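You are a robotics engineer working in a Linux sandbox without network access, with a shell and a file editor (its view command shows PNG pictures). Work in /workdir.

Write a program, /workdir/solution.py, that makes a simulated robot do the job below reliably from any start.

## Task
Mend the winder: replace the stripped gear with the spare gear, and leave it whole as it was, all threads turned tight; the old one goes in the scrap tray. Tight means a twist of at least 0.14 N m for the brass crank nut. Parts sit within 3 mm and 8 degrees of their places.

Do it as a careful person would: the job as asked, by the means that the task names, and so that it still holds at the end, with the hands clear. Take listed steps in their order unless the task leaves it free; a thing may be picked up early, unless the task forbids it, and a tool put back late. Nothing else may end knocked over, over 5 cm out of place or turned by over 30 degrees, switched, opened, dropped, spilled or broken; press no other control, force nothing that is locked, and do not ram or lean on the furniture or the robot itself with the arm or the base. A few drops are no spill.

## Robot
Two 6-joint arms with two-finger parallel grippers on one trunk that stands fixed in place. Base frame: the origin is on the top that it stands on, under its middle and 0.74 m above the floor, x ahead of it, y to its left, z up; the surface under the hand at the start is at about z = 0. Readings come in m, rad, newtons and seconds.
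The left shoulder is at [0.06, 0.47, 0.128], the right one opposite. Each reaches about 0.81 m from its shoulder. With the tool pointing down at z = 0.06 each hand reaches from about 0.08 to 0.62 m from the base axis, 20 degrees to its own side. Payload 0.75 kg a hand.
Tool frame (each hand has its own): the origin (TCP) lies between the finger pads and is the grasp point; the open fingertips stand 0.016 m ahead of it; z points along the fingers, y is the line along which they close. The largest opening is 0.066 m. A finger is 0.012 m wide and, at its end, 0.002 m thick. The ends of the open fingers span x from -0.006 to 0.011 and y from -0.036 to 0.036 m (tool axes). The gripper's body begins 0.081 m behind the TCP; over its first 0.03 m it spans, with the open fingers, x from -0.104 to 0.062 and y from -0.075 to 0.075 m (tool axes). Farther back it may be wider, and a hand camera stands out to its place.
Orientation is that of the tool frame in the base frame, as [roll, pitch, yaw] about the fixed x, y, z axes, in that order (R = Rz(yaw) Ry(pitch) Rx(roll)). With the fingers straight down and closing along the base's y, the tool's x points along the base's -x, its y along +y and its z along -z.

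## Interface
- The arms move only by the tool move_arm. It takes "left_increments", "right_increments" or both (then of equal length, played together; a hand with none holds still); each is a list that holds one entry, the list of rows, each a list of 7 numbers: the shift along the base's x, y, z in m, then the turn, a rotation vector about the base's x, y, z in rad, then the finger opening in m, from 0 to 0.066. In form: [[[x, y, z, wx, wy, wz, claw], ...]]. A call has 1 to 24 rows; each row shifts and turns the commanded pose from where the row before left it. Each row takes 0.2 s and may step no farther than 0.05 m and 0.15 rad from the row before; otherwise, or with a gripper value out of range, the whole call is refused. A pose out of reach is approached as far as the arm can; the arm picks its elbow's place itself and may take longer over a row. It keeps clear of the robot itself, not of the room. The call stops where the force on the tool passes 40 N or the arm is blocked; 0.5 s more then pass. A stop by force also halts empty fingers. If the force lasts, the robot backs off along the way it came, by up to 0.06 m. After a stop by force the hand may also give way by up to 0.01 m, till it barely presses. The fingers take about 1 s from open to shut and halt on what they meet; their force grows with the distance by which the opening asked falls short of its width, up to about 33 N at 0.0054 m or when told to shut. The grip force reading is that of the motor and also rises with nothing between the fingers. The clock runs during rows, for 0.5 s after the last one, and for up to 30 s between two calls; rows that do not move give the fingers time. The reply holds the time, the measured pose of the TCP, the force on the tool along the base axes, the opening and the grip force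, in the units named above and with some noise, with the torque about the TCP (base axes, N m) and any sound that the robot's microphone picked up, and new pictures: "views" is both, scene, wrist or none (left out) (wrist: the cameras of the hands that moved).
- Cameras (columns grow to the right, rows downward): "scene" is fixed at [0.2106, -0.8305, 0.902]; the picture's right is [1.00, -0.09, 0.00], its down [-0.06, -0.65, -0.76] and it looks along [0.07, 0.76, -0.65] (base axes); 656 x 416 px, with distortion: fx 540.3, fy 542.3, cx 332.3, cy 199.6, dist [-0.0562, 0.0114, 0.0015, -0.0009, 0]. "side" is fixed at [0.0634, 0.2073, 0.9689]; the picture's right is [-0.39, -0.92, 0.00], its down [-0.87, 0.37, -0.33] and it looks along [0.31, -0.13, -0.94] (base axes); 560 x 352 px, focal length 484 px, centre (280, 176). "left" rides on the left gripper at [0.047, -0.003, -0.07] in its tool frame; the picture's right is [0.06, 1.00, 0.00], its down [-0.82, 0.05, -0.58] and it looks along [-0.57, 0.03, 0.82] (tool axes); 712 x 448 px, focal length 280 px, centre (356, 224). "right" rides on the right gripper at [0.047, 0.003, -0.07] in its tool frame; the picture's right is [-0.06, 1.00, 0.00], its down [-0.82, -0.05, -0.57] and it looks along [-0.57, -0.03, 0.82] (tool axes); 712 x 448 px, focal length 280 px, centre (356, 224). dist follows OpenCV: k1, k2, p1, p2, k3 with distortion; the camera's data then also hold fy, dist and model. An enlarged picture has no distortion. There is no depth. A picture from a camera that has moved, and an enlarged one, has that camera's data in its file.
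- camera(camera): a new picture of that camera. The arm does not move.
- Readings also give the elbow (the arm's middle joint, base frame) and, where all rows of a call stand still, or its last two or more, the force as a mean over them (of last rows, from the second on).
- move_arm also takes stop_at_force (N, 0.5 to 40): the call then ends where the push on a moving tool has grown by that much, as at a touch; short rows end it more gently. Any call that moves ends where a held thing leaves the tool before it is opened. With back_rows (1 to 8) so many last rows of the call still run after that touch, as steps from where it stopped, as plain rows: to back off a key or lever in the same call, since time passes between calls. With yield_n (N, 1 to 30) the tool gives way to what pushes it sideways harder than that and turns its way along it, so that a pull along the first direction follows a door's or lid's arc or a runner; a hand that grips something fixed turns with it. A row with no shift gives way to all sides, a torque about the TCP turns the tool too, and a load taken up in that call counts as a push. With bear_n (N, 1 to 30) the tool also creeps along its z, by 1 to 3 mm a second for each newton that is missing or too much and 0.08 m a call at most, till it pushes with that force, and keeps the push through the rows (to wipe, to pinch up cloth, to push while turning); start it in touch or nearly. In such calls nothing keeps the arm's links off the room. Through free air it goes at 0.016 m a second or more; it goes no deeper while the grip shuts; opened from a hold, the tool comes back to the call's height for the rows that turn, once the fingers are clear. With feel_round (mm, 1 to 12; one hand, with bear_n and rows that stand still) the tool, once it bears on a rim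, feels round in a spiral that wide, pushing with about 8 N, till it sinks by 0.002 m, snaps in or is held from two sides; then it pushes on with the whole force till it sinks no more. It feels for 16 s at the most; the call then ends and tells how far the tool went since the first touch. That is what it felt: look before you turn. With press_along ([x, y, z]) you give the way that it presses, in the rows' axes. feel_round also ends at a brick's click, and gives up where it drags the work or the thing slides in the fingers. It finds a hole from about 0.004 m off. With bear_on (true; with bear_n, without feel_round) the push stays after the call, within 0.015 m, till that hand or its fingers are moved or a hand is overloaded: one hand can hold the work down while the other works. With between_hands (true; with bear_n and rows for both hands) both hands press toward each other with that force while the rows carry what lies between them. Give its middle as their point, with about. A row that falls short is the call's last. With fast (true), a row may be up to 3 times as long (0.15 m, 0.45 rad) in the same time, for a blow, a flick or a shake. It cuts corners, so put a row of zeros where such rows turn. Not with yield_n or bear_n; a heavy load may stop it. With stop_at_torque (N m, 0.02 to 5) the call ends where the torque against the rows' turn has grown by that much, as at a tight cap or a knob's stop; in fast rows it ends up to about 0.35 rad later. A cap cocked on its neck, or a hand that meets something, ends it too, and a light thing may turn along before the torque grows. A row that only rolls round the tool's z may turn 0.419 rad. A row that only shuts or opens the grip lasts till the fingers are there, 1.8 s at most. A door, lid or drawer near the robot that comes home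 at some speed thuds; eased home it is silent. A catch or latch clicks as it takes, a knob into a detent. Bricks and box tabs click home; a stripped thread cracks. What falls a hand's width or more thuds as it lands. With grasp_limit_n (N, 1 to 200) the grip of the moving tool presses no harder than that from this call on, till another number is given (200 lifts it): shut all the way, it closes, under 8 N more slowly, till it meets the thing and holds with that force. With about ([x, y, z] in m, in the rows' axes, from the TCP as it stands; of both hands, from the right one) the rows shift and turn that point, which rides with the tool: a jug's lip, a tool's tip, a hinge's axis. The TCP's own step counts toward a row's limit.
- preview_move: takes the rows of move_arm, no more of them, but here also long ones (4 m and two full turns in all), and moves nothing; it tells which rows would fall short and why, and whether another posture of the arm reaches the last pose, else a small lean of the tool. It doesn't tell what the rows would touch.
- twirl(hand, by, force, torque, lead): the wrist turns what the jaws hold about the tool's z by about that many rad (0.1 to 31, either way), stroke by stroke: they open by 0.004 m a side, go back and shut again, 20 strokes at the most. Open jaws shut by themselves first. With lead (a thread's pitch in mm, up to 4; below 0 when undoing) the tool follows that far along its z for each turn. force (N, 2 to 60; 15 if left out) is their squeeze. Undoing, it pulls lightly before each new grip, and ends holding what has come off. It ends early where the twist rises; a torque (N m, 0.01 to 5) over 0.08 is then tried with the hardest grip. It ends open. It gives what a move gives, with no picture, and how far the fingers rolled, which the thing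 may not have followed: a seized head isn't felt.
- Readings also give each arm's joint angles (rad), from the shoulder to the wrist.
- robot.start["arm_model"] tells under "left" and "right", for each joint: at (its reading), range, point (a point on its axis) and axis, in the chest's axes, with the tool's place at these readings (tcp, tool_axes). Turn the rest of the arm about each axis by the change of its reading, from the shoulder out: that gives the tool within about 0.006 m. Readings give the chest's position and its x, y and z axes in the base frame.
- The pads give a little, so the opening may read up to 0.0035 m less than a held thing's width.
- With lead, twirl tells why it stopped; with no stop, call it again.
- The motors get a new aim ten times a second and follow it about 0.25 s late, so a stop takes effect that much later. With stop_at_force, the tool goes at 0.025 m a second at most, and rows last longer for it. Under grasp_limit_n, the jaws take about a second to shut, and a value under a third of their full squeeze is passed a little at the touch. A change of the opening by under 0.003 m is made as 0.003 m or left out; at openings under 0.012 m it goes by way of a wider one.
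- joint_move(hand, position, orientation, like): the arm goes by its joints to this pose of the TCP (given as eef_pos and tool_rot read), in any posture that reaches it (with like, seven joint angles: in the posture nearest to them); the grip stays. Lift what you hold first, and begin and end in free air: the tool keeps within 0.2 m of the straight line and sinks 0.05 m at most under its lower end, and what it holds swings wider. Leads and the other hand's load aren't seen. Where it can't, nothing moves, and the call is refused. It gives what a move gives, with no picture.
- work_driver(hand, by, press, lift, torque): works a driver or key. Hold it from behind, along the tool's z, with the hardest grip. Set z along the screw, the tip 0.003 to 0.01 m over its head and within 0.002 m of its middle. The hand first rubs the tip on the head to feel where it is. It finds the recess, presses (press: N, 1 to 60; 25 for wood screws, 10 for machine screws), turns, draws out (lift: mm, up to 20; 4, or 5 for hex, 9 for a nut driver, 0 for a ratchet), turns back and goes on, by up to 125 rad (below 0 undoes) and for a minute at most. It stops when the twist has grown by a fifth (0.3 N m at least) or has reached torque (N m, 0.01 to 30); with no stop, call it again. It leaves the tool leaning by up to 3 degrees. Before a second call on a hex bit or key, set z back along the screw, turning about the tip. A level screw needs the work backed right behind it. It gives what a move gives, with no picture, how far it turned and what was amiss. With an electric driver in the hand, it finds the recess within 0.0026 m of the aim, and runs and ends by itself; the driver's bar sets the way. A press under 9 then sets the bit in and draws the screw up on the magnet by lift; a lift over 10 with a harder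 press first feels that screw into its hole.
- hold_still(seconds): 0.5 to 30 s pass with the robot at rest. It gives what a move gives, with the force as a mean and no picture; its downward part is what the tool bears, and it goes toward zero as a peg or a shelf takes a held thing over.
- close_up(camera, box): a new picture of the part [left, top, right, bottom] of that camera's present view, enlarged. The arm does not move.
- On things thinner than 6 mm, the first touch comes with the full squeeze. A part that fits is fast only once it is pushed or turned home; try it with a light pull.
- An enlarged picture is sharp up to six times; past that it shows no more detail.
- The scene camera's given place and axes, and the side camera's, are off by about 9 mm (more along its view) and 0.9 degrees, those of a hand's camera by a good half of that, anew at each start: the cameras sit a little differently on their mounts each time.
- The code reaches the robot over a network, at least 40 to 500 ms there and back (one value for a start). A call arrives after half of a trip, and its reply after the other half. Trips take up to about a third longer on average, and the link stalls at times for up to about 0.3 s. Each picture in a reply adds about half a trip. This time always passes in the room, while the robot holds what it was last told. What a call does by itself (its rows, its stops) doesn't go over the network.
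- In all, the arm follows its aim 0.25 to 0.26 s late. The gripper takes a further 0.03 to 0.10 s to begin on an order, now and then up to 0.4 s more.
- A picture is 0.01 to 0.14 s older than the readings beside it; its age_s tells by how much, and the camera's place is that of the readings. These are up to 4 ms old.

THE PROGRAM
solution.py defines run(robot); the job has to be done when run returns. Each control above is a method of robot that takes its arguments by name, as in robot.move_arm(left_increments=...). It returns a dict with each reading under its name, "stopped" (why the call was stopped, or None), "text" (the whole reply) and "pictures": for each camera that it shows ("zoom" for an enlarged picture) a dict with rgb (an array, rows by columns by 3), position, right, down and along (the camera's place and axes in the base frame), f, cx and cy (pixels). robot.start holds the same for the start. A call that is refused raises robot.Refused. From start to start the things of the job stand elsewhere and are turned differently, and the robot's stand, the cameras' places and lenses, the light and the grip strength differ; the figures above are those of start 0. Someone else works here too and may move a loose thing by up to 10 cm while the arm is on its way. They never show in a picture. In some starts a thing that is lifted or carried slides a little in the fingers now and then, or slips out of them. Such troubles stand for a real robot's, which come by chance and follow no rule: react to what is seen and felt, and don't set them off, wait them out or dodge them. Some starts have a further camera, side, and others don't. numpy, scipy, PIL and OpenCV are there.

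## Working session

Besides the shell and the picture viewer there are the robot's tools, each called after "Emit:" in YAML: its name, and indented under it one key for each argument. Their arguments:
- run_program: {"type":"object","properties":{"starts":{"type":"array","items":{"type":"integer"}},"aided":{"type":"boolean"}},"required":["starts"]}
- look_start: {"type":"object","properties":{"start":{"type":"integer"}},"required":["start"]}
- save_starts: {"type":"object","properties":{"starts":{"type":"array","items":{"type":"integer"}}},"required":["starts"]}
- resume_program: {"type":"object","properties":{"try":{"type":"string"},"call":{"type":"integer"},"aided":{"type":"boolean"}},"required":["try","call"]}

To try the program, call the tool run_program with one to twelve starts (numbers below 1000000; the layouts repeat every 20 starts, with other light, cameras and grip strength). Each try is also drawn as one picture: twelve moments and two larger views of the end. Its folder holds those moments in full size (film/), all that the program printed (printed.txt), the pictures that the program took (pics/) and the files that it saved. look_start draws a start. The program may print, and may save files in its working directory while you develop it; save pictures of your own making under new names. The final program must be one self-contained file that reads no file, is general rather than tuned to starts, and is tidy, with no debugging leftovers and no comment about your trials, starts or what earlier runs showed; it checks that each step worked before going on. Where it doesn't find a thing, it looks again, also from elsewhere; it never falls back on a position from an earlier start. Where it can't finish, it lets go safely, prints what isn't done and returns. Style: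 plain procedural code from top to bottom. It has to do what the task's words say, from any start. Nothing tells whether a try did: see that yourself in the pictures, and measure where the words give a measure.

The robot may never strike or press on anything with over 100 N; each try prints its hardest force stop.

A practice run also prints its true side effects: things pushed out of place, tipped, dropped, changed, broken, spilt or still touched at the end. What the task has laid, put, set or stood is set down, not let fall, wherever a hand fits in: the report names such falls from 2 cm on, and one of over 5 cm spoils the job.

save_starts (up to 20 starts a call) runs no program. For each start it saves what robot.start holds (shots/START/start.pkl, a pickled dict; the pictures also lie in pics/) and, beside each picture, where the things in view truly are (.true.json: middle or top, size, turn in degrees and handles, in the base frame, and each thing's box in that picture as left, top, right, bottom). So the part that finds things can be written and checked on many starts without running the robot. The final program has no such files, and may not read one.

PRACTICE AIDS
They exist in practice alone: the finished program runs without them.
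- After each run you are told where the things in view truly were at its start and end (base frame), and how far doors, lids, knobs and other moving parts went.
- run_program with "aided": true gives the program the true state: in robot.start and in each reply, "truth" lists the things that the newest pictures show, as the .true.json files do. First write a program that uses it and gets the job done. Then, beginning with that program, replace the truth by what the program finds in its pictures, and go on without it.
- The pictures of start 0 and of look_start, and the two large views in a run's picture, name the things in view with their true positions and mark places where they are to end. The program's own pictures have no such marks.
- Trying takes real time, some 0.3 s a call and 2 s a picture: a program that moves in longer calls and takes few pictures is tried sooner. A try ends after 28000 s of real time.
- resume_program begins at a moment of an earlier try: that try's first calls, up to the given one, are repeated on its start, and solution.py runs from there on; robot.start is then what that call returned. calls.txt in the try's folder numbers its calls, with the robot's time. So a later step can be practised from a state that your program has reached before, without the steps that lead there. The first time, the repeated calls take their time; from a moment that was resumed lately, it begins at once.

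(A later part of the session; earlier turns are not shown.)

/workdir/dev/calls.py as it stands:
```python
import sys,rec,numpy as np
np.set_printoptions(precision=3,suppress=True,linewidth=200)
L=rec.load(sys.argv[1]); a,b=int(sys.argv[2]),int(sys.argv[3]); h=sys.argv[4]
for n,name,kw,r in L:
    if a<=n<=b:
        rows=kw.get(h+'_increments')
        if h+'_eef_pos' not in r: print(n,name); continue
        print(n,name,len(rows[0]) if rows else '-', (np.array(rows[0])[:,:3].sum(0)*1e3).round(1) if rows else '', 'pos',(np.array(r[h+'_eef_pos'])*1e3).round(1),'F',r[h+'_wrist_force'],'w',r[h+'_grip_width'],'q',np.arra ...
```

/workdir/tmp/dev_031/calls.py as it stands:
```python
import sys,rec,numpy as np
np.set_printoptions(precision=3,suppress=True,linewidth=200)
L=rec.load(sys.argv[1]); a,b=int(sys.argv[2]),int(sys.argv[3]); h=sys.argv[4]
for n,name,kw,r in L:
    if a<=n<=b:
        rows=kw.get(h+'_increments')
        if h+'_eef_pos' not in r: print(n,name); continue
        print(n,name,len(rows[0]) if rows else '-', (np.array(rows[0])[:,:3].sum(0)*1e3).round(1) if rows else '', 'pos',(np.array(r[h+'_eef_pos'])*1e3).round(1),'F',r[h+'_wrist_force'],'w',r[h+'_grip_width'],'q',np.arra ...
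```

```bash
cd /workdir/dev; cat p3_model.py
```

```text
from p2_arm import *
#---8<---

# ---------------------------------------------------------------- fitting shapes to pictures
# A thing is a list of solids (blocks and drums, in millimetres) with a pose. A solid's edges are sought by
# their change of 'colour', by 'any' change where it is shiny, or not at all; rough is the size of its teeth.

COLOURS = {'mat': (95, 150, 115), 'wood': (215, 195, 160), 'red': (195, 55, 50), 'white': (225, 220, 210),
           'black': (50, 47, 47), 'brass': (190, 145, 35), 'hole': (45, 35, 25), 'steel': (150, 148, 145),
           'felt': (150, 142, 145), 'blue': (160, 185, 215), 'amber': (220, 165, 85), 'shade': (110, 100, 90)}


def block(colour, x0, x1, y0, y1, z0, z1, edges='colour', rough=0.0):
    return Record(round=False, colour=colour, edges=edges, rough=rough / 1000,
                  size=np.array([x0, x1, y0, y1, z0, z1]) / 1000)


def drum(colour, x, y, r0, r1, z0, z1, edges='colour', rough=0.0):
    return Record(round=True, colour=colour, edges=edges, rough=rough / 1000,
                  size=np.array([x, y, r0, r1, z0, z1]) / 1000)


def footprint(solid, spacing):
    """Points round a solid's lower rim, in their order."""
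    if solid.round:
        x, y, r0, r1, z0, _ = solid.size
        a = np.linspace(0, 2 * np.pi, max(8, int(7 * r0 / spacing)), endpoint=False)
        return np.column_stack([x + max(r0, r1) * np.cos(a), y + max(r0, r1) * np.sin(a), 0 * a + z0])
    x0, x1, y0, y1, z0, _ = solid.size
    corners = np.array([[x1, y1, z0], [x0, y1, z0], [x0, y0, z0], [x1, y0, z0]])
    return np.vstack([np.linspace(a, b, int(norm(b - a) / spacing) + 1, endpoint=False)
                      for a, b in zip(corners, np.roll(corners, -1, 0))])


def rims(solid, spacing=0.012):
    low = footprint(solid, spacing)
    return np.vstack([low, low + UP * (solid.size[5] - solid.size[4])])


def part_points(item):
    return np.vstack([rims(solid) for solid in item.solids] + [np.zeros((1, 3))])


def bounds(item):
    """The thing's middle in its own frame, and how far it reaches from there."""
    points = part_points(item)
    middle = (points.min(0) + points.max(0)) / 2
    return middle, np.linalg.norm(points - middle, axis=1).max()


def palette_of(things):
    return np.array([COLOURS[solid.colour] for item in things for solid in item.solids] + [COLOURS['mat']], float)


def shift_group(group, T):
    """Give the first thing this pose, and take the others along."""
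    change = T @ np.linalg.inv(group[0].T)
    for item in group:
        item.T = change @ item.T


def distance_to(solid, eye, d):
    """How far along each ray the solid begins, in its own frame."""
    with np.errstate(divide='ignore', invalid='ignore'):
        if not solid.round:
            ends = (solid.size.reshape(3, 2).T[:, None] - eye) / d
            near, far = ends.min(0).max(1), ends.max(0).min(1)
            return np.where((near < far) & (near > 0), near, np.inf)
        x, y, r0, r1, z0, z1 = solid.size
        o, taper = eye[:2] - [x, y], (r1 - r0) / (z1 - z0)
        r, dr = r0 + taper * (eye[2] - z0), taper * d[:, 2]
        a, b = np.sum(d[:, :2] ** 2, 1) - dr ** 2, d[:, :2] @ o - r * dr
        wall = (-b - np.sqrt(b * b - a * (o @ o - r * r))) / a
        height = eye[2] + wall * d[:, 2]
        best = np.where((height > z0) & (height < z1) & (wall > 0), wall, np.inf)
        for z, radius in ((z0, r0), (z1, r1)):
            t = (z - eye[2]) / d[:, 2]
            on_lid = (np.linalg.norm(o + t[:, None] * d[:, :2], axis=1) < radius) & (t > 0)
            best = np.where(on_lid, np.minimum(best, t), best)
        return best


def cast(view, things, pixels):
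    """For each pixel, the number of the solid that shows there (the last number is the mat), and its depth."""
    d, depths = rays(view, pixels), []
    for item in things:
        camera = inv(item.T) @ view.T
        depths += [distance_to(solid, camera[:3, 3], d @ camera[:3, :3].T) for solid in item.solids]
    depths = np.array(depths + [np.full(len(d), 99.0)])
    return depths.argmin(0), depths.min(0)


def outline_of(solid, eye, spacing):
    """Points along a solid's edges, with the edges' directions."""
    points, tangents, lines = [], [], []
    if solid.round:
        x, y, r0, r1, z0, z1 = solid.size
        for r, z in ((r0, z0), (r1, z1))[int(z1 - z0 < 2e-4):]:
            count = max(12, int(2 * np.pi * r / spacing))
            a = np.arange(count) * 2 * np.pi / count
            points.append(np.column_stack([x + r * np.cos(a), y + r * np.sin(a), 0 * a + z]))
            tangents.append(np.column_stack([-np.sin(a), np.cos(a), 0 * a]))
        graze = (r0 + (r1 - r0) * (eye[2] - z0) / (z1 - z0)) / max(np.hypot(eye[0] - x, eye[1] - y), 1e-6)
        if abs(graze) < 0.98:
            for a in np.arctan2(eye[1] - y, eye[0] - x) + np.array([-1, 1]) * np.arccos(graze):
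                lines.append([[x + r * np.cos(a), y + r * np.sin(a), z] for r, z in ((r0, z0), (r1, z1))])
    else:
        corners = np.stack(np.meshgrid(*solid.size.reshape(3, 2), indexing='ij'), -1).reshape(8, 3)
        lines = [[corners[i], corners[i + k]] for k in (1, 2, 4) for i in range(8) if not i & k]
    for a, b in np.array(lines).reshape(-1, 2, 3):
        count = int(norm(b - a) / spacing)
        points.append(a + np.outer((np.arange(count) + 1) / (count + 1), b - a))
        tangents.append(np.tile(unit(b - a), (count, 1)))
    return np.vstack(points), np.vstack(tangents)


def expected_edges(view, group, others):
    """The group's edges that should show in the view, in its first thing's frame, with the change across each."""
    things = list(group) + list(others)
    solids = [solid for item in things for solid in item.solids]
    rows, number = [], 0
    for item in group:
        eye = apply(inv(item.T), view.T[:3, 3])
        for solid in item.solids:
            if solid.edges:
                points, tangents = outline_of(solid, eye, max(4 * norm(eye - UP * solid.size[5]) / view.f, 0.0006))
                rows.append(np.column_stack([apply(item.T, points), tangents @ item.T[:3, :3].T, [number] * len(points)]))
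            number += 1
    rows = np.vstack(rows)
    pixels, normals = edge_normals(view, rows[:, :3], rows[:, 3:6])
    depth = apply(inv(view.T), rows[:, :3])[:, 2]
    keep = inside(view, pixels, 2) & (depth > 0.02) & ~behind_fingers(view, pixels)
    rows, pixels, normals, depth = rows[keep], pixels[keep], normals[keep], depth[keep]
    owner, palette = rows[:, 6].astype(int), palette_of(things)
    shown, depths = cast(view, things, np.vstack([pixels + k * normals for k in (0.3, -0.3, 2, -2)]))
    shown, depths = shown.reshape(4, -1), depths.reshape(4, -1)
    keep = ((shown[0] == owner) != (shown[1] == owner)) & (depths[:2].min(0) > depth - 0.004)
    keep &= np.all(palette[shown[:2]] == palette[shown[2:]], axis=(0, 2))
    change = palette[shown[0]] - palette[shown[1]]
    change -= 0.55 * change.mean(1, keepdims=True)
    shiny = np.array([solid.edges == 'any' for solid in solids])[owner]
    keep &= (np.linalg.norm(change, axis=1) > 30) | shiny
    back = inv(group[0].T)
    return Record(points=apply(back, rows[keep, :3]), tangents=rows[keep, 3:6] @ back[:3, :3].T, owner=owner[keep],
                  change=unit(change[keep]), shiny=shiny[keep], rough=np.array([s.rough for s in solids])[owner[keep]])


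def match_edges(view, edges, T, reach):
    """Each edge point's place and normal, how far along that the picture's edge lies, and how sure that is."""
    points = apply(T, edges.points)
    pixels, normals = edge_normals(view, points, edges.tangents @ T[:3, :3].T)
    limit = reach + edges.rough * view.f / apply(inv(view.T), points)[:, 2]
    span = int(limit.max())
    slope = slopes(view, pixels, normals, span)
    response = np.where(edges.shiny[:, None], 0.6 * np.linalg.norm(slope, axis=2), np.einsum('nkc,nc->nk', slope, edges.change))
    away = np.abs(np.linspace(-span, span, response.shape[1])) / limit[:, None]
    offset, strength = peak(response * np.exp(-0.35 * away ** 2 * (reach > 3)) * (away < 1.01), span)
    return points, normals, offset, np.clip((strength - 2) / 6, 0, 1)


RESTING = np.array([0.02, 0.02, 1e-5, 1e-5, 1e-5, 0.5])


def fit_shape(views, group, others=(), slack=RESTING, within=0.006, prior=None):
    """Move the group till its edges lie on those in the views; gives the share of its edges that were found.

    slack is how far it may lie from the prior pose, in shifts and turns, or the covariance of these."""
    lead = group[0]
    prior = lead.T.copy() if prior is None else prior
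    firm = np.linalg.inv(slack) if np.ndim(slack) == 2 else np.diag(1 / np.asarray(slack) ** 2)
    for stage, part in enumerate((1, 1, 0.7, 0.5, 0.3, 0.2, 0.1, 0.05, 0.05)):
        if stage % 2 == 0:
            expected = [expected_edges(view, group, others) for view in views]
        info, pull, found = firm.copy(), firm @ gap(prior, lead.T), [np.zeros(8)]
        for view, edges in zip(views, expected):
            if len(edges.points):
                scale = view.f / norm(view.T[:3, 3] - apply(lead.T, edges.points.mean(0)))
                reach = int(np.clip(part * within * scale, 3, 30))
                points, normals, offset, sure = match_edges(view, edges, lead.T, reach)
                sharp = max(0.35 * reach, 1.5e-4 * scale) + 2 * edges.rough * scale
                weight = sure / (1 + (offset / sharp) ** 2) ** 2 / (4 * sharp ** 2)
                J = edge_rows(view, points, normals, lead.T[:3, 3])
                info, pull = info + J.T @ (J * weight[:, None]), pull + J.T @ (weight * offset)
                found.append(sure * (np.abs(offset) < max(1.3, 5e-4 * scale) + edges.rough * scale))
        shift_group(group, moved(lead.T, np.linalg.solve(info, pull)))
    return float(np.mean(np.concatenate(found)))


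def search(views, group, middle, radius, count=4):
    """The likeliest poses, with their scores, within radius of middle and at the group's present height."""
    lead = group[0]
    turns = [0.0] if all(solid.round for solid in lead.solids) else np.arange(36) * np.pi / 18
    size = max(norm(footprint(solid, 0.01)[0, :2]) for solid in lead.solids)
    cell = float(np.clip(size / 14, 0.0015, 0.006))
    sky = Record(T=pose(np.diag([1.0, -1, -1]), lead.T[:3, 3] + 5 * UP), f=20 / (2.5 * cell), centre=np.array([500, 500]),
                 rgb=np.zeros((1000, 1000, 0)), grip=None)
    edges = expected_edges(sky, group, [])
    points = apply(lead.T, edges.points) - [*lead.T[:2, 3], 0]
    normals = np.cross(edges.tangents @ lead.T[:3, :3].T, UP) * 1.3 * cell
    usable = np.flatnonzero(edges.change.any(1) & (np.linalg.norm(normals, axis=1) > cell))
    n, pad = int(radius / cell), int(np.abs(points[:, :2]).max() * 1.5 / cell) + 4
    steps = np.arange(-n - pad, n + pad + 1) * cell
    ground = np.stack(np.meshgrid(middle[0] + steps, middle[1] + steps, [0.0], indexing='ij'), -1)[:, :, 0]
    total, seen = np.zeros((2, len(turns), 2 * n + 1, 2 * n + 1), np.float32)
    for view in views:
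        layers = {}
        for i in usable:
            key = (round(points[i, 2], 3), *edges.change[i].round(1))
            if key not in layers:
                pixels = project(view, ground + UP * key[0]).astype(np.float32)
                layer = cv2.remap(view.soft @ np.float32(key[1:]) / 30, pixels[..., 0], pixels[..., 1], cv2.INTER_LINEAR)
                layers[key] = np.where(inside(view, pixels) & ~behind_fingers(view, pixels), layer, np.float32('nan'))
            probes = np.einsum('kab,sb->ksa', turn(np.outer(turns, UP)), [points[i] + normals[i], points[i] - normals[i]])
            for k, pair in enumerate(np.rint(probes[..., :2] / cell).astype(int) + pad):
                a, b = (layers[key][u:u + 2 * n + 1, v:v + 2 * n + 1] for u, v in pair)
                step = a - b
                seen[k] += step == step
                total[k] += np.fmax(np.minimum(step, 1), -1) + (step != step)
    score, places = total / (seen + 0.7 * len(usable)), []
    for _ in range(count):
        k, u, v = np.unravel_index(np.argmax(score), score.shape)
        T = pose(turn(UP * turns[k]) @ lead.T[:3, :3], ground[u + pad, v + pad] + UP * lead.T[2, 3])
        places.append((float(score[k, u, v]), T))
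        near = np.abs(wrap(np.asarray(turns) - turns[k])) < 0.6
        score[near, max(u - 5, 0):u + 6, max(v - 5, 0):v + 6] = -1
    return places, 2 * cell


def find_shape(views, group, others, middle, radius):
    """Put the group where it fits the views best; gives the share of its edges that were found."""
    places, within = search(views, group, middle, radius)
    fits = []
    for score, T in places:
        shift_group(group, T)
        share = fit_shape(views, group, others, RESTING, within + 0.002)
        fits.append((share * score, share, group[0].T))
    _, share, T = max(fits, key=lambda fit: fit[0])
    shift_group(group, T)
    return share


# ---------------------------------------------------------------- finding a part however it lies

FREE = np.array([0.01] * 3 + [0.3] * 3)


def unlike(colours, others):
    """How far colours lie apart, light and shade counting little."""
    r, g, b = np.moveaxis(np.log((colours + 25.0) / (others + 25.0)), -1, 0)
    return np.sqrt((r - g) ** 2 + (b - g) ** 2 + 0.018 * (r + g + b) ** 2)


def evidence(view, item, others, pixels):
    """How much better each solid's colour suits each pixel than its surroundings' does, and how deep one sees there."""
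    width = min(int(2.5 * bounds(item)[1] * view.f / view.T[2, 3]), 120)
    seen, around = sample(view.soft, pixels), sample(cv2.medianBlur(view.rgb, 2 * width + 1), pixels)
    shown, depth = cast(view, others, pixels)
    plain = np.minimum(np.minimum(unlike(seen, around), unlike(seen, palette_of(others)[shown])), 0.4 * ~is_mat(seen))
    own = unlike(seen, palette_of([item])[:-1, None])
    clear = (depth + 0.025) * (inside(view, pixels) & ~behind_fingers(view, pixels))
    return np.maximum((plain - own) / (plain + own + 0.05), -0.3), clear


def likely_places(views, item, others, points, chances):
    """Those of a grid of points where the views agree best that something has the part's colours."""
    total, count, size = 0, 2, bounds(item)[1]
    for view in views:
        rows, columns = np.mgrid[:view.rgb.shape[0]:2, :view.rgb.shape[1]:2]
        votes, clear = evidence(view, item, others, np.column_stack([columns.ravel(), rows.ravel()]))
        votes, pixels = np.maximum(votes[0], 0.4 * votes.max(0)), project(view, points)
        i = np.ravel_multi_index(np.rint(pixels.T[::-1] / 2).astype(int), rows.shape, 'clip').T
        shown = inside(view, pixels) & (apply(inv(view.T), points)[..., 2] < clear[i])
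        total, count = total + shown * votes[i], count + shown
    score, places = chances * gaussian_filter(np.maximum(total / count, 0), min(size / 0.015, 3), mode='constant'), []
    for _ in range(3):
        places.append(points.reshape(-1, 3)[np.argmax(score)])
        note('  place', (places[-1] * 1e3).round(), score.max().round(3))  #DEV
        score[np.linalg.norm(points[..., :2] - places[-1][:2], axis=-1) < 1.5 * size] = 0
    return places


def likely_poses(views, item, others, place):
    """Poses near the place in which the part covers the most pixels of its colours, the best first."""
    def tried(T):
        item.T, score = T @ upright(*-middle), 0
        for view, pixels, votes, clear in patches:
            shown, depth = cast(view, [item], pixels)
            score += votes[shown % len(votes), np.arange(len(shown))] @ (depth < np.minimum(clear, 9))
        return Record(T=T, score=score + 1e4 * min(apply(item.T, points)[:, 2].min(), 0))

    (middle, size), points, patches, chance = bounds(item), part_points(item), [], np.random.default_rng(0)
    for view in views:
        half = view.f * (size + 0.015) / norm(place - view.T[:3, 3])
        pixels = project(view, place) + half * (np.mgrid[:30, :30].reshape(2, -1).T / 14.5 - 1)
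        patches.append((view, pixels, *evidence(view, item, others, pixels)))
    trials = [tried(pose(rot, place + chance.normal(size=3) * size / 6)) for rot in Rotation.random(800, 0).as_matrix()]
    for count, stride in ((50, 1.0), (20, 0.8), (12, 0.5), (8, 0.25)):
        trials = sorted(trials, key=lambda trial: -trial.score)[:count]
        for i in list(range(count)) * 40:
            step = chance.normal(size=6) * stride * np.repeat([size / 6, 0.3], 3) * (chance.random(6) < 0.6)
            trials[i] = max(trials[i], tried(moved(trials[i].T, step)), key=lambda trial: trial.score)
    note('  poses', [(round(t.score), mm(t.T)) for t in sorted(trials, key=lambda trial: -trial.score)[:3]])  #DEV
    return [trial.T @ upright(*-middle) for trial in trials]


def best_fit(views, item, others, poses, slack, within, floor=0.0):
    """Fit the part from each of these poses and keep the best fit, favouring those that rest on the floor."""
    fits = []
    for item.T in poses:
        share = fit_shape(views, [item], others, slack, within)
        aloft = apply(item.T, part_points(item))[:, 2].min() - floor
        fits.append((share - np.interp(aloft, [-0.004, -0.0015, 0.0015, 0.004], [0.5, 0, 0, 0.15]), share, item.T))
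    note('  fits', [(round(r, 2), round(s, 2), mm(T)) for r, s, T in sorted(fits, key=lambda fit: -fit[0])[:3]])  #DEV
    _, share, item.T = max(fits, key=lambda fit: fit[0])
    return share
```

```bash
cd /workdir/dev; cat p2_arm.py
```

```text
from p1_geom import *
from dbg import note, keep, mm, checkpoint, stat
#---8<---

# ---------------------------------------------------------------- the arms
# The motors' readings are some millimetres and degrees off. Every hand picture that shows the grid refines a
# linear model of that error. Each joint sags under the arm's weight and stops short of its command by its
# friction; the commands make up for both, and end in the middle of the friction's band, where nothing creeps.

JOINTS = [0, 1, 3, 4, 5, 6]
TIP = upright(0.0, 0.0, 0.016)
WIDE = 0.066
WRIST = 0.216
LINK = 0.303
LONGEST = 0.592
FRICTION = np.array([2.8, 10, 4.3, 2.3, 3.8, 3.3]) * 1e-3
SCATTER = np.array([0.6] * 3 + [2.0] * 3) * 1e-3
SAG = np.array([0, 0.052, 0.02, 0, 0, 0])
ERROR_SIZE = np.array([0.025] * 6 + [0.002] * 3 + [0.01] * 3 + [0.008] * 3 + [0.008] * 3 + [0.04] * 4)
ERROR_DRIFT = np.array([0] * 6 + [1e-4] * 3 + [4e-4] * 3 + [0] * 10)


def tool_reading(reply, name):
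    return pose(Rotation.from_euler('xyz', reply[name + '_tool_rot']).as_matrix(), reply[name + '_eef_pos'])


def make_arm(robot, name, mat):
    start = robot.start
    model, chest = start['arm_model'][name], pose(np.transpose(start['chest axes']), start['chest position'])
    tool = pose(chest[:3, :3] @ np.transpose(model['tool_axes']), apply(chest, model['tcp']))
    arm = Record(robot=robot, name=name, mat=mat, zero=np.array(model['at'])[JOINTS], zero_tool=tool,
                 limits=np.array(model['range'])[JOINTS], points=apply(chest, model['point'])[JOINTS],
                 axes=unit(np.array(model['axis'])[JOINTS] @ chest[:3, :3].T),
                 claw=WIDE, error=np.zeros(len(ERROR_SIZE)), sightings=[], held=None, hold=None, width=0.0,
                 mount=inv(tool_reading(start, name)) @ given_pose(start['pictures'][name]))
    take_readings(arm, start)
    arm.command = chain(arm, at_rest(arm, arm.q))[0]
    return arm


def chain(arm, q):
    """The tool's pose as read at these joint angles, and each joint's place and axis."""
    T, points, axes = np.eye(4), [], []
    for point, axis, rot in zip(arm.points, arm.axes, turn(arm.axes * (q - arm.zero)[:, None])):
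        points.append(apply(T, point))
        axes.append(T[:3, :3] @ axis)
        T = T @ pose(rot, point - rot @ point)
    return T @ arm.zero_tool, np.array(points), np.array(axes)


def jacobian(points, axes, at):
    return np.vstack([np.cross(axes, at - points).T, axes.T])


def at_rest(arm, q):
    """The joint command under which the arm would rest at q if it had no friction."""
    _, points, axes = chain(arm, q)
    return q - SAG * np.sum(np.cross(points[4] - points, -UP) * axes, 1)


def friction_at(arm, q):
    """How far each joint stops short of its command; that grows with its load."""
    return FRICTION + 0.4 * np.abs(at_rest(arm, q) - q)


def error_terms(T, points, axes):
    """How the grip's pose answers to joint offsets, the hand's and the stand's seat, and the links' sag."""
    J, rot, none = jacobian(points, axes, T[:3, 3]), T[:3, :3], np.zeros((3, 3))
    lever = np.sum(np.cross((points[4] + T[:3, 3]) / 2 - points, -UP) * axes, 1)
    return np.hstack([J, np.block([[rot, none], [none, rot]]), np.eye(6)[:, :3],
                      jacobian(np.zeros((3, 3)), np.eye(3), T[:3, 3]), (J * lever)[:, 1:5]])


def true_grip(arm, q):
    T, points, axes = chain(arm, q)
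    T = T @ TIP
    return moved(T, error_terms(T, points, axes) @ arm.error), points, axes


def solve_joints(arm, goal, q, forward=true_grip):
    """Joint angles near q that bring the grip (or, with forward=chain, the tool as read) to the goal."""
    for _ in range(60):
        T, points, axes = forward(arm, q)
        miss, J = gap(goal, T), jacobian(points, axes, T[:3, 3])
        if np.abs(miss).max() < 2e-5:
            break
        step = np.linalg.solve(J.T @ J + 1e-5 * np.eye(6), J.T @ miss)
        q = q + step * min(1.0, 0.3 / np.abs(step).max())
    return q


def take_readings(arm, reply):
    arm.q = solve_joints(arm, tool_reading(reply, arm.name), np.array(reply[arm.name + '_joint angles'])[JOINTS], chain)
    arm.opening = reply[arm.name + '_grip_width']


def grip_pose(arm):
    return true_grip(arm, arm.q)[0]


def learn_error(arm, q, camera, covariance):
    T, points, axes = chain(arm, q)
    T, seen = T @ TIP, camera @ arm.grip
    lever = np.eye(6)
    lever[:3, 3:] = np.cross(np.eye(3), seen[:3, 3] - camera[:3, 3]).T
    noise = lever @ covariance @ lever.T + np.diag([1.5e-4] * 3 + [8e-4] * 3) ** 2
    terms, doubt = error_terms(T, points, axes), arm.doubt + np.diag(ERROR_DRIFT ** 2)
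    spread, news = terms @ doubt @ terms.T + noise, gap(seen, T) - terms @ arm.error
    if news @ np.linalg.solve(spread, news) > 400:
        arm.doubt = doubt + np.diag(10 * ERROR_DRIFT) ** 2
        return False
    gain = doubt @ terms.T @ np.linalg.inv(spread)
    arm.error, arm.doubt = arm.error + gain @ news, doubt - gain @ terms @ doubt
    return True


def hand_view(arm, reply):
    """The hand camera's picture in a reply, with the camera's true pose."""
    picture = reply['pictures'][arm.name]
    view = make_view(picture, grip_pose(arm) @ inv(arm.grip), arm.opening, arm.grip)
    found = grid_pose(view, arm.mat.phase)
    if found is not None:
        arm.sightings.append((arm.q, *found))
        if learn_error(arm, arm.q, *found):
            sharp = np.diag(found[1])[:3].max() < 3e-4 ** 2
            view.T, view.exact = found[0] if sharp else grip_pose(arm) @ inv(arm.grip), True
    view.given = given_pose(picture)
    return view


def look(arm):
    view = hand_view(arm, send(arm, [arm.command], views='wrist'))
    if arm.held is not None:
        arm.held.T = view.T @ arm.grip @ arm.hold
    keep(view)  #DEV
    return view


def enlarge(arm, view, point, size):
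    """An enlarged picture of what lies within size of the point, the hand not having moved since the view."""
    h, w = view.rgb.shape[:2]
    half = np.array([w / h, 1.0]) * np.clip(view.f * size / apply(inv(view.T), point)[2], h / 12, h / 2.2)
    middle = np.clip(project(view, point), half, np.array([w, h]) - half)
    box = [int(round(v)) for v in np.r_[middle - half, middle + half]]
    picture = arm.robot.close_up(camera=arm.name, box=box)['pictures']['zoom']
    return keep(make_view(picture, view.T @ inv(view.given) @ given_pose(picture), view.opening, view.grip))  #DEV
    return make_view(picture, view.T @ inv(view.given) @ given_pose(picture), view.opening, view.grip)


def has_dropped(arm):
    return arm.held is not None and arm.opening < max(arm.width - 0.005, arm.width / 3)


def send(arm, commands, claws=None, **options):
    """Play these commanded tool poses, one a row."""
    claws = [arm.claw] * len(commands) if claws is None else claws
    rows, previous = [], arm.command
    for command, claw in zip(commands, claws):
        step = gap(command, previous)
        rolling = norm(step[:3]) < 1e-6 and norm(np.cross(step[3:], command[:3, 2])) < 1e-4
        parts = int(max(norm(step[:3]) / 0.048, norm(step[3:]) / (0.41 if rolling else 0.145))) + 1
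        for left in range(parts, 0, -1):
            row = (step / parts if rolling else gap(command, arm.command) / left)
            row = np.r_[row[:3].round(4), row[3:].round(3)]
            rows.append([*map(float, row), float(np.clip(claw, 0, WIDE))])
            arm.command = moved(arm.command, row)
        previous = command
    arm.claw = claws[-1]
    for first in range(0, len(rows), 24):
        reply = arm.robot.move_arm(**{arm.name + '_increments': [rows[first:first + 24]]}, **options)
        take_readings(arm, reply)
        if reply['stopped']:
            arm.command = chain(arm, at_rest(arm, arm.q))[0]
            if 'stop_at_torque' in options and 'torque' in reply['stopped']:
                return reply
            raise Mishap(f'the {arm.name} arm was stopped: {reply["stopped"]}')
        if has_dropped(arm):
            raise Mishap(f'the {arm.held.name} has left the fingers')
    return reply


def span(arm, T):
    """How far the wrist lies from the shoulder in this grip pose, or in each of these."""
    return np.linalg.norm(T[..., :3, 3] - WRIST * T[..., :3, 2] - arm.points[1], axis=-1)


def bearing(arm, T):
    return np.arctan2(T[..., 1, 3] - arm.points[1][1], T[..., 0, 3] - arm.points[1][0])


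def twist(arm, T):
    """The last joint's turn in this grip pose."""
    return wrap(heading_of(T) - bearing(arm, T))


def within_reach(arm, T):
    """The pose, leaning outward if the arm would be too short for it."""
    axis = np.cross(T[:3, 3] - arm.points[1], UP)
    for lean in np.arange(0, 0.7, 0.004):
        leaning = pose(turn(unit(axis) * lean) @ T[:3, :3], T[:3, 3])
        if span(arm, leaning) < LONGEST:
            return leaning
    raise Failed(f'the {arm.name} arm cannot reach {T[:3, 3].round(2)}')


def line_of_poses(arm, start, goal, step):
    """Poses along the straight line to the goal, turning the way that the last joint allows."""
    spin = wrap(bearing(arm, goal) - bearing(arm, start)) + twist(arm, goal) - twist(arm, start)
    rest = gap(goal, pose(turn(UP * spin) @ start[:3, :3], start[:3, 3]))
    count = int(max(norm(rest[:3]) / step, (abs(spin) + norm(rest[3:])) / min(0.13, 12 * step))) + 1
    return np.array([pose(turn(UP * spin * (s - 1)) @ turn(rest[3:] * s) @ turn(UP * spin) @ start[:3, :3],
                          start[:3, 3] + s * rest[:3]) for s in np.arange(1, count + 1) / count])


def follow(arm, path, learn=True, relax=True, dwell=1, least=0.001, **options):
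    """Take the joints along the path, and from where they end learn how far the command has drifted."""
    mark, way, orders = path[0], np.zeros(6), []
    for i, q in enumerate(path[1:]):
        ahead = path[min(i + 3, len(path) - 1)] - mark
        going = np.abs(ahead) > least
        way = np.where(going, np.sign(ahead), way)
        if i == 0:
            orders.append(at_rest(arm, mark) + way * friction_at(arm, mark))
        mark = np.where(going, q, mark)
        orders.append(at_rest(arm, mark) + way * friction_at(arm, mark))
    orders += orders[-1:] * dwell + [at_rest(arm, mark)] * relax
    reply = send(arm, [chain(arm, order)[0] for order in orders], **options)
    stat(arm, path, mark, way, learn, relax, dwell)  #DEV
    if learn:
        miss, went = arm.q - mark, (arm.q - path[0]) * way
        band = np.where(way == 0, friction_at(arm, mark), 0)
        drift = np.where((way == 0) | (went > 0.002), 0.5, 0.8) * (miss - np.clip(miss, -band, band))
        arm.command = chain(arm, orders[-1] + drift)[0]
    return reply


def move(arm, goal, step=0.025, **options):
    """Take the grip straight to the goal, by at most step a row."""
    path = [arm.q]
    for T in line_of_poses(arm, grip_pose(arm), goal, step):
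        path.append(solve_joints(arm, within_reach(arm, T), path[-1]))
    return follow(arm, np.array(path), **options)


def settle(arm, goal, across=0.0006, angle=0.015):
    """Bring the grip about this near to the goal, stirring as few joints as will do."""
    goal = within_reach(arm, goal)
    for attempt in range(12):
        allowed = np.array([across, across, 0.001] + [angle] * 3) * (1 + 0.12 * max(attempt - 2, 0))
        T, points, axes = true_grip(arm, arm.q)
        miss, J = gap(goal, T) / allowed, jacobian(points, axes, T[:3, 3])
        if max(norm(miss[:2]), abs(miss[2]), norm(miss[3:])) < 1:
            break
        if attempt > 1 and T[2, 3] > goal[2, 3] + 0.005:
            raise Mishap(f'something is in the way of the {arm.name} hand')
        scatter, best = np.linalg.solve(J, np.diag(SCATTER)), None
        for used in map(np.array, itertools.product((False, True), repeat=6)):
            A = J * used / allowed[:, None]
            change = np.linalg.solve(A.T @ A + np.eye(6), A.T @ miss)
            left = np.abs(miss - A @ change)
            cost = np.sum((A @ scatter) ** 2) + np.sum(left ** 2) + 60 * np.sum(np.maximum(left - 0.55, 0))
            if used.any() and (best is None or cost < best[0]):
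                best = cost, change
        follow(arm, np.array([arm.q, arm.q + best[1]]), least=1e-5)
    note('  settled', attempt, mm(gap(grip_pose(arm), goal)))  #DEV


def swing(arm, q, dz):
    """The joint angles after the shoulder alone has raised the grip by dz."""
    T, points, axes = true_grip(arm, q)
    return q + np.eye(6)[1] * dz / jacobian(points, axes, T[:3, 3])[2, 1]


def over(arm, goal, height):
    """The pose from which the shoulder alone lowers the grip by height to the goal."""
    return true_grip(arm, swing(arm, solve_joints(arm, within_reach(arm, goal), arm.q), height))[0]


def dip(arm, angle=0.022, wiggle=0.0):
    """Lower the grip by the shoulder alone, which presses gently and straight; tells whether it went."""
    before, step = arm.q, unit(swing(arm, arm.q, -0.01) - arm.q) * angle
    rolls = np.outer([0.5, 1, 0.8, 0.1, -0.6, -1, -0.7, 0] if wiggle else [], wiggle * np.eye(6)[5])
    follow(arm, before + np.vstack([np.linspace(0 * step, step, 4), step + rolls]), learn=False, least=1e-5)
    note('  dip', angle, wiggle, round((arm.q - before) @ step / angle ** 2, 2), round(grip_pose(arm)[2, 3] * 1e3, 1))  #DEV
    return (arm.q - before) @ step > 0.3 * angle ** 2


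def set_fingers(arm, opening, **options):
    return send(arm, [arm.command] * 2, [opening] * 2, **options)


def find_fingers(arm, views):
    """Find the fingers in these views of the hand's camera, and learn the arm's error anew."""
    arm.grip, share = fit_grip(views, inv(arm.mount) @ TIP)
    note('fingers', arm.name, round(share, 2), mm(gap(arm.grip, inv(arm.mount) @ TIP)))  #DEV
    arm.error, arm.doubt = np.zeros(len(ERROR_SIZE)), np.diag(ERROR_SIZE ** 2)
    for sighting in arm.sightings:
        learn_error(arm, *sighting)
    for view in views:
        view.grip = arm.grip
    return share


def calibrate_hands(arms):
    """Find each hand's fingers in its camera, and tie the mat's grid to the base frame."""
    waves = np.zeros(2, complex)
    for arm in arms:
        picture = arm.robot.start['pictures'][arm.name]
        find_fingers(arm, [make_view(picture, np.eye(4), arm.opening)])
        view = make_view(picture, grip_pose(arm) @ inv(arm.grip))
        found = grid_pose(view, np.zeros(2))
        if found is not None:
            waves += np.exp(2j * np.pi / GRID * gap(grip_pose(arm), found[0] @ arm.grip)[:2])
    arms[0].mat.phase = np.angle(waves) * GRID / (2 * np.pi)
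    return [hand_view(arm, arm.robot.start) for arm in arms]
```

```bash
cd /workdir; grep -n -E "DROP|FOUND|MISHAP|FAILED|look_for|grasp |set_down|checkpoint|CHECK" runs/036_start28/out.txt | cut -c1-220 | tail -50; cat runs/036_start28/printed.txt | tail -30 | cut -c1-250
```

```text
81:154 v29 set_down nut [305.0 475.0 5.0 | 0.0 0.0 -30.0] 2.6
86:158 v29 grasp left crank 2.4 [1.5 0.0 3.2 | 180.0 0.0 180.0] [205.2 92.0 55.5 | -180.0 -0.0 64.3]
100:178 v36 set_down crank [350.0 85.0 0.0 | 0.0 0.0 -60.0] 3.8
105:182 v36 grasp left cone 0.1 [-0.7 1.3 63.0 | 180.0 0.0 -60.0] [248.4 177.5 115.2 | 180.0 0.0 -176.0]
119:198 v43 set_down cone [95.0 190.0 0.0 | 0.0 0.0 180.0] 3.5
124:202 v43 grasp left cover 2.3 [0.7 1.5 23.0 | 180.0 0.0 -90.0] [228.3 137.6 39.1 | 180.0 0.0 154.4]
137:219 v46 set_down cover [350.0 370.0 5.0 | 0.0 0.0 180.0] 2.6
142:223 v46 grasp left stripped gear 2.4 [1.5 0.0 2.2 | 180.0 0.0 180.0] [230.0 143.8 18.2 | 180.0 -0.0 64.4]
153:238 v50 DROP stripped gear [151.0 15.9 91.7 | -0.0 -0.2 -65.7] base [227.3 138.6 -0.0 | 0.0 0.0 -115.5]
154:239 v50 MISHAP the stripped gear has left the fingers
155:248 v53 look_for stripped gear 0 [150.8 15.1 91.9 | 0.1 -0.1 -65.5]
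164:257 v59 FOUND stripped gear [154.2 41.5 18.4 | -163.1 22.9 -74.8] in base [119.1 -24.2 18.4 | -163.1 22.9 40.7]
165:257 v59 grasp left stripped gear 21.3 [0.5 0.4 10.0 | -0.0 43.6 37.5] [155.8 45.4 9.3 | 178.6 -15.4 -115.0]
175:273 v63 MISHAP the left arm was stopped: stopped in row 8 (left hand): the arm was blocked (forearm on something outside); the commanded pose is now the measured one
178:275 v63 MISHAP the left arm was stopped: stopped in row 3 (left hand): the arm was blocked (forearm on something outside); the commanded pose is now the measured one
181:277 v63 MISHAP the left arm was stopped: stopped in row 3 (left hand): the arm was blocked (forearm on something outside); the commanded pose is now the measured one
183:278 v63 MISHAP the left arm was stopped: stopped in row 3 (left hand): the arm was blocked (forearm on something outside); the commanded pose is now the measured one
185:279 v63 MISHAP the left arm was stopped: stopped in row 3 (left hand): the arm was blocked (forearm on something outside); the commanded pose is now the measured one
187:280 v63 MISHAP the left arm was stopped: stopped in row 3 (left hand): the arm was blocked (forearm on something outside); the commanded pose is now the measured one
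189:281 v63 MISHAP the left arm was stopped: stopped in row 3 (left hand): the arm was blocked (forearm on something outside); the commanded pose is now the measured one
191:282 v63 MISHAP the left arm was stopped: stopped in row 3 (left hand): the arm was blocked (forearm on something outside); the commanded pose is now the measured one
193:283 v63 MISHAP the left arm was stopped: stopped in row 3 (left hand): the arm was blocked (forearm on something outside); the commanded pose is now the measured one
195:284 v63 MISHAP the left arm was stopped: stopped in row 3 (left hand): the arm was blocked (forearm on something outside); the commanded pose is now the measured one
197:285 v63 MISHAP the left arm was stopped: stopped in row 3 (left hand): the arm was blocked; the commanded pose is now the measured one
198:285 v63 FAILED it has gone wrong too often Traceback (most recent call last):
215:286 v63 MISHAP the left arm was stopped: stopped in row 3 (left hand): the arm was blocked (forearm on something outside); the commanded pose is now the measured one
217:287 v63 MISHAP the left arm was stopped: stopped in row 3 (left hand): the arm was blocked (forearm on something outside); the commanded pose is now the measured one
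219:288 v63 MISHAP the left arm was stopped: stopped in row 3 (left hand): the arm was blocked (forearm on something outside); the commanded pose is now the measured one
221:289 v63 MISHAP the left arm was stopped: stopped in row 3 (left hand): the arm was blocked (forearm on something outside); the commanded pose is now the measured one
223:290 v63 MISHAP the left arm was stopped: stopped in row 3 (left hand): the arm was blocked (forearm on something outside); the commanded pose is now the measured one
225:291 v63 MISHAP the left arm was stopped: stopped in row 3 (left hand): the arm was blocked (forearm on something outside); the commanded pose is now the measured one
227:292 v63 MISHAP the left arm was stopped: stopped in row 3 (left hand): the arm was blocked (forearm on something outside); the commanded pose is now the measured one
229:293 v63 MISHAP the left arm was stopped: stopped in row 3 (left hand): the arm was blocked (forearm on something outside); the commanded pose is now the measured one
231:294 v63 MISHAP the left arm was stopped: stopped in row 3 (left hand): the arm was blocked (forearm on something outside); the commanded pose is now the measured one
233:295 v63 MISHAP the left arm was stopped: stopped in row 3 (left hand): the arm was blocked (forearm on something outside); the commanded pose is now the measured one
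235:296 v63 MISHAP the left arm was stopped: stopped in row 3 (left hand): the arm was blocked (forearm on something outside); the commanded pose is now the measured one
237:297 v63 MISHAP the left arm was stopped: stopped in row 4 (left hand): the arm was blocked (forearm on something outside); the commanded pose is now the measured one
the stripped gear has left the fingers; trying again
the left arm was stopped: stopped in row 8 (left hand): the arm was blocked (forearm on something outside); the commanded pose is now the measured one; trying again
the left arm was stopped: stopped in row 3 (left hand): the arm was blocked (forearm on something outside); the commanded pose is now the measured one; trying again
the left arm was stopped: stopped in row 3 (left hand): the arm was blocked (forearm on something outside); the commanded pose is now the measured one; trying again
the left arm was stopped: stopped in row 3 (left hand): the arm was blocked (forearm on something outside); the commanded pose is now the measured one; trying again
the left arm was stopped: stopped in row 3 (left hand): the arm was blocked (forearm on something outside); the commanded pose is now the measured one; trying again
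the left arm was stopped: stopped in row 3 (left hand): the arm was blocked (forearm on something outside); the commanded pose is now the measured one; trying again
the left arm was stopped: stopped in row 3 (left hand): the arm was blocked (forearm on something outside); the commanded pose is now the measured one; trying again
the left arm was stopped: stopped in row 3 (left hand): the arm was blocked (forearm on something outside); the commanded pose is now the measured one; trying again
the left arm was stopped: stopped in row 3 (left hand): the arm was blocked (forearm on something outside); the commanded pose is now the measured one; trying again
the left arm was stopped: stopped in row 3 (left hand): the arm was blocked (forearm on something outside); the commanded pose is now the measured one; trying again
the left arm was stopped: stopped in row 3 (left hand): the arm was blocked; the commanded pose is now the measured one; trying again
Stopping, because it has gone wrong too often. Not done: put the stripped gear in the scrap tray, fit the spare gear, fit the cover, fit the cone, fit the crank, fit the nut, tighten the nut.
the left arm was stopped: stopped in row 3 (left hand): the arm was blocked (forearm on something outside); the commanded pose is now the measured one; trying again
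the left arm was stopped: stopped in row 3 (left hand): the arm was blocked (forearm on something outside); the commanded pose is now the measured one; trying again
the left arm was stopped: stopped in row 3 (left hand): the arm was blocked (forearm on something outside); the commanded pose is now the measured one; trying again
the left arm was stopped: stopped in row 3 (left hand): the arm was blocked (forearm on something outside); the commanded pose is now the measured one; trying again
the left arm was stopped: stopped in row 3 (left hand): the arm was blocked (forearm on something outside); the commanded pose is now the measured one; trying again
the left arm was stopped: stopped in row 3 (left hand): the arm was blocked (forearm on something outside); the commanded pose is now the measured one; trying again
the left arm was stopped: stopped in row 3 (left hand): the arm was blocked (forearm on something outside); the commanded pose is now the measured one; trying again
the left arm was stopped: stopped in row 3 (left hand): the arm was blocked (forearm on something outside); the commanded pose is now the measured one; trying again
the left arm was stopped: stopped in row 3 (left hand): the arm was blocked (forearm on something outside); the commanded pose is now the measured one; trying again
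the left arm was stopped: stopped in row 3 (left hand): the arm was blocked (forearm on something outside); the commanded pose is now the measured one; trying again
the left arm was stopped: stopped in row 3 (left hand): the arm was blocked (forearm on something outside); the commanded pose is now the measured one; trying again
the left arm was stopped: stopped in row 4 (left hand): the arm was blocked (forearm on something outside); the commanded pose is now the measured one; trying again
The left hand is not clear, because it has gone wrong too often.
```

```bash
cd /workdir; sed -n 150,178p runs/036_start28/out.txt | cut -c1-260; cd dev; python3 calls.py 036_start28 266 276 left | cut -c1-260; ls ../runs/036_start28 ../runs/036_start28/film
```

```text
235 v50 in fingers stripped gear 0.9 [-0.1 -0.5 0.0 | -0.0 0.0 0.0]
235 v50 hold stripped gear [1.2 0.0 2.4 | 180.0 -0.1 -179.9]
236 v50 lifted stripped gear [-0.4 0.8 35.8 | -0.1 0.2 -0.3] 40.7
238 v50 DROP stripped gear [151.0 15.9 91.7 | -0.0 -0.2 -65.7] base [227.3 138.6 -0.0 | 0.0 0.0 -115.5]
239 v50 MISHAP the stripped gear has left the fingers
248 v53 look_for stripped gear 0 [150.8 15.1 91.9 | 0.1 -0.1 -65.5]
248 v53   upright 0.71 [154.5 42.8 2.5 | 0.0 0.0 -65.5]
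248 v53   place [160.  45.  24.] 0.328
248 v53   place [140.  75.  99.] 0.055
248 v53   place [125.  40.  94.] 0.052
257 v59   poses [(343, '[155.1 44.5 13.1 | 163.2 -27.3 106.8]'), (343, '[155.4 44.7 13.1 | 148.4 11.8 -177.4]'), (342, '[155.3 44.6 13.0 | -150.0 -11.2 -4.2]')]
257 v59   fits [(np.float64(0.97), 0.97, '[154.2 41.5 18.4 | 163.0 -23.0 105.3]'), (np.float64(0.97), 0.97, '[154.2 41.5 18.4 | -153.4 -10.0 -3.6]'), (np.float64(0.97), 0.97, '[154.2 41.5 18.4 | -158.8 18.7 -62.0]')]
257 v59   fits [(np.float64(0.98), 0.98, '[154.2 41.5 18.4 | -163.1 22.9 -74.7]'), (np.float64(0.97), 0.97, '[154.2 41.5 18.4 | 163.0 -23.0 105.3]'), (np.float64(0.52), 0.75, '[156.4 45.6 3.6 | 11.6 13.3 -77.3]')]
257 v59   free stripped gear 0.97 [154.2 41.5 18.4 | -163.1 22.9 -74.8]
257 v59 FOUND stripped gear [154.2 41.5 18.4 | -163.1 22.9 -74.8] in base [119.1 -24.2 18.4 | -163.1 22.9 40.7]
257 v59 grasp left stripped gear 21.3 [0.5 0.4 10.0 | -0.0 43.6 37.5] [155.8 45.4 9.3 | 178.6 -15.4 -115.0]
261 v61   free stripped gear 0.98 [154.2 41.3 18.3 | -163.2 22.8 -75.5]
261 v61 sight stripped gear 0.98 True [154.2 41.3 18.3 | -163.2 22.8 -75.5] d [-0.0 -0.2 -0.0 | -0.2 0.1 -0.6]
266 v61   settled 3 [-0.4 -0.2 0.4 | -0.1 0.1 -0.2]
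267 v61 width stripped gear 40.5
269 v63   free stripped gear 0.91 [153.3 41.7 18.0 | -163.3 22.7 -73.8]
269 v63 in fingers stripped gear 0.91 [-0.9 0.4 -0.3 | -0.1 0.1 1.8]
269 v63 hold stripped gear [6.4 0.1 -7.1 | 29.8 -32.8 -48.1]
270 v63 lifted stripped gear [0.3 0.4 19.6 | 0.2 -0.3 0.2] 40.5
273 v63 ODD {'stopped': 'stopped in row 8 (left hand): the arm was blocked (forearm on something outside); the commanded pose is now the measured one', 'hardest press of base, trunk or arm so far': '37 N', 'stopped in row 8 (left hand)': 'the arm was blocked (
273 v63 MISHAP the left arm was stopped: stopped in row 8 (left hand): the arm was blocked (forearm on something outside); the commanded pose is now the measured one
274 v63 ODD {'hardest press of base, trunk or arm so far': '37 N'}
275 v63 ODD {'stopped': 'stopped in row 3 (left hand): the arm was blocked (forearm on something outside); the commanded pose is now the measured one', 'hardest press of base, trunk or arm so far': '37 N', 'stopped in row 3 (left hand)': 'the arm was blocked (
275 v63 MISHAP the left arm was stopped: stopped in row 3 (left hand): the arm was blocked (forearm on something outside); the commanded pose is now the measured one
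266 move_arm 4 [-0.3  0.3 -0.2] pos [155.6  47.3  22.7] F [0.2, 1.2, -3.7] w 0.0554 q [1.262 0.328 1.876 0.272 0.766 2.196] 
267 move_arm 2 [0. 0. 0.] pos [155.8  47.8  22.4] F [3.4, -4.5, -0.1] w 0.0405 q [1.265 0.328 1.876 0.262 0.766 2.21 ] 
268 move_arm 1 [0. 0. 0.] pos [155.8  47.8  22.4] F [2.6, -3.8, 0.5] w 0.0405 q [1.265 0.328 1.876 0.26  0.766 2.21 ] 
269 close_up
270 move_arm 8 [ 0.1  1.1 19.8] pos [156.2  48.   42. ] F [2.3, -5.8, 0.9] w 0.0405 q [1.267 0.291 1.855 0.237 0.822 2.243] 
271 move_arm 5 [ 0.5 -0.1 71.5] pos [156.1  48.6 102.9] F [-0.5, 0.9, -9.1] w 0.0405 q [1.269 0.197 1.763 0.201 1.005 2.293] 
272 move_arm 24 [131.5 495.9 -21. ] pos [286.2 537.6 100.2] F [-5.7, -7.9, -3.1] w 0.0405 q [-0.744 -0.267  2.41   0.593  1.175 -2.04 ] 
273 move_arm 8 [ 41.8 128.    3.6] pos [325.9 648.8 104.2] F [-7.9, -11.9, 1.3] w 0.0405 q [-0.883  0.33   1.756  0.483  1.693 -2.527] stopped in row 8 (left hand): the arm wa
274 move_arm 9 [-0.3 -0.8 45.1] pos [326.8 647.9 148. ] F [1.6, 1.8, 0.2] w 0.0405 q [-0.88   0.267  1.689  0.496  1.805 -2.457] 
275 move_arm 4 [ 4.2 18.2  0.3] pos [326.2 647.1 149. ] F [-0.6, -0.9, 0.7] w 0.0405 q [-0.878  0.271  1.684  0.494  1.819 -2.461] stopped in row 3 (left hand): the arm wa
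276 move_arm 9 [-0.2 -0.9 45.1] pos [325.9 645.6 192.3] F [1.1, 0.4, -2.1] w 0.0405 q [-0.878  0.223  1.604  0.517  1.934 -2.389] 
../runs/036_start28:
calls.txt
film
film.png
log.pkl
out.txt
pics
printed.txt
s158.pkl
s182.pkl
s202.pkl
s21.pkl
s223.pkl
solution.py
stat.pkl
views

../runs/036_start28/film:
00_0s.png
01_26s.png
02_82s.png
03_99s.png
04_123s.png
05_154s.png
06_191s.png
07_237s.png
08_294s.png
09_347s.png
10_435s.png
11_544s.png
```

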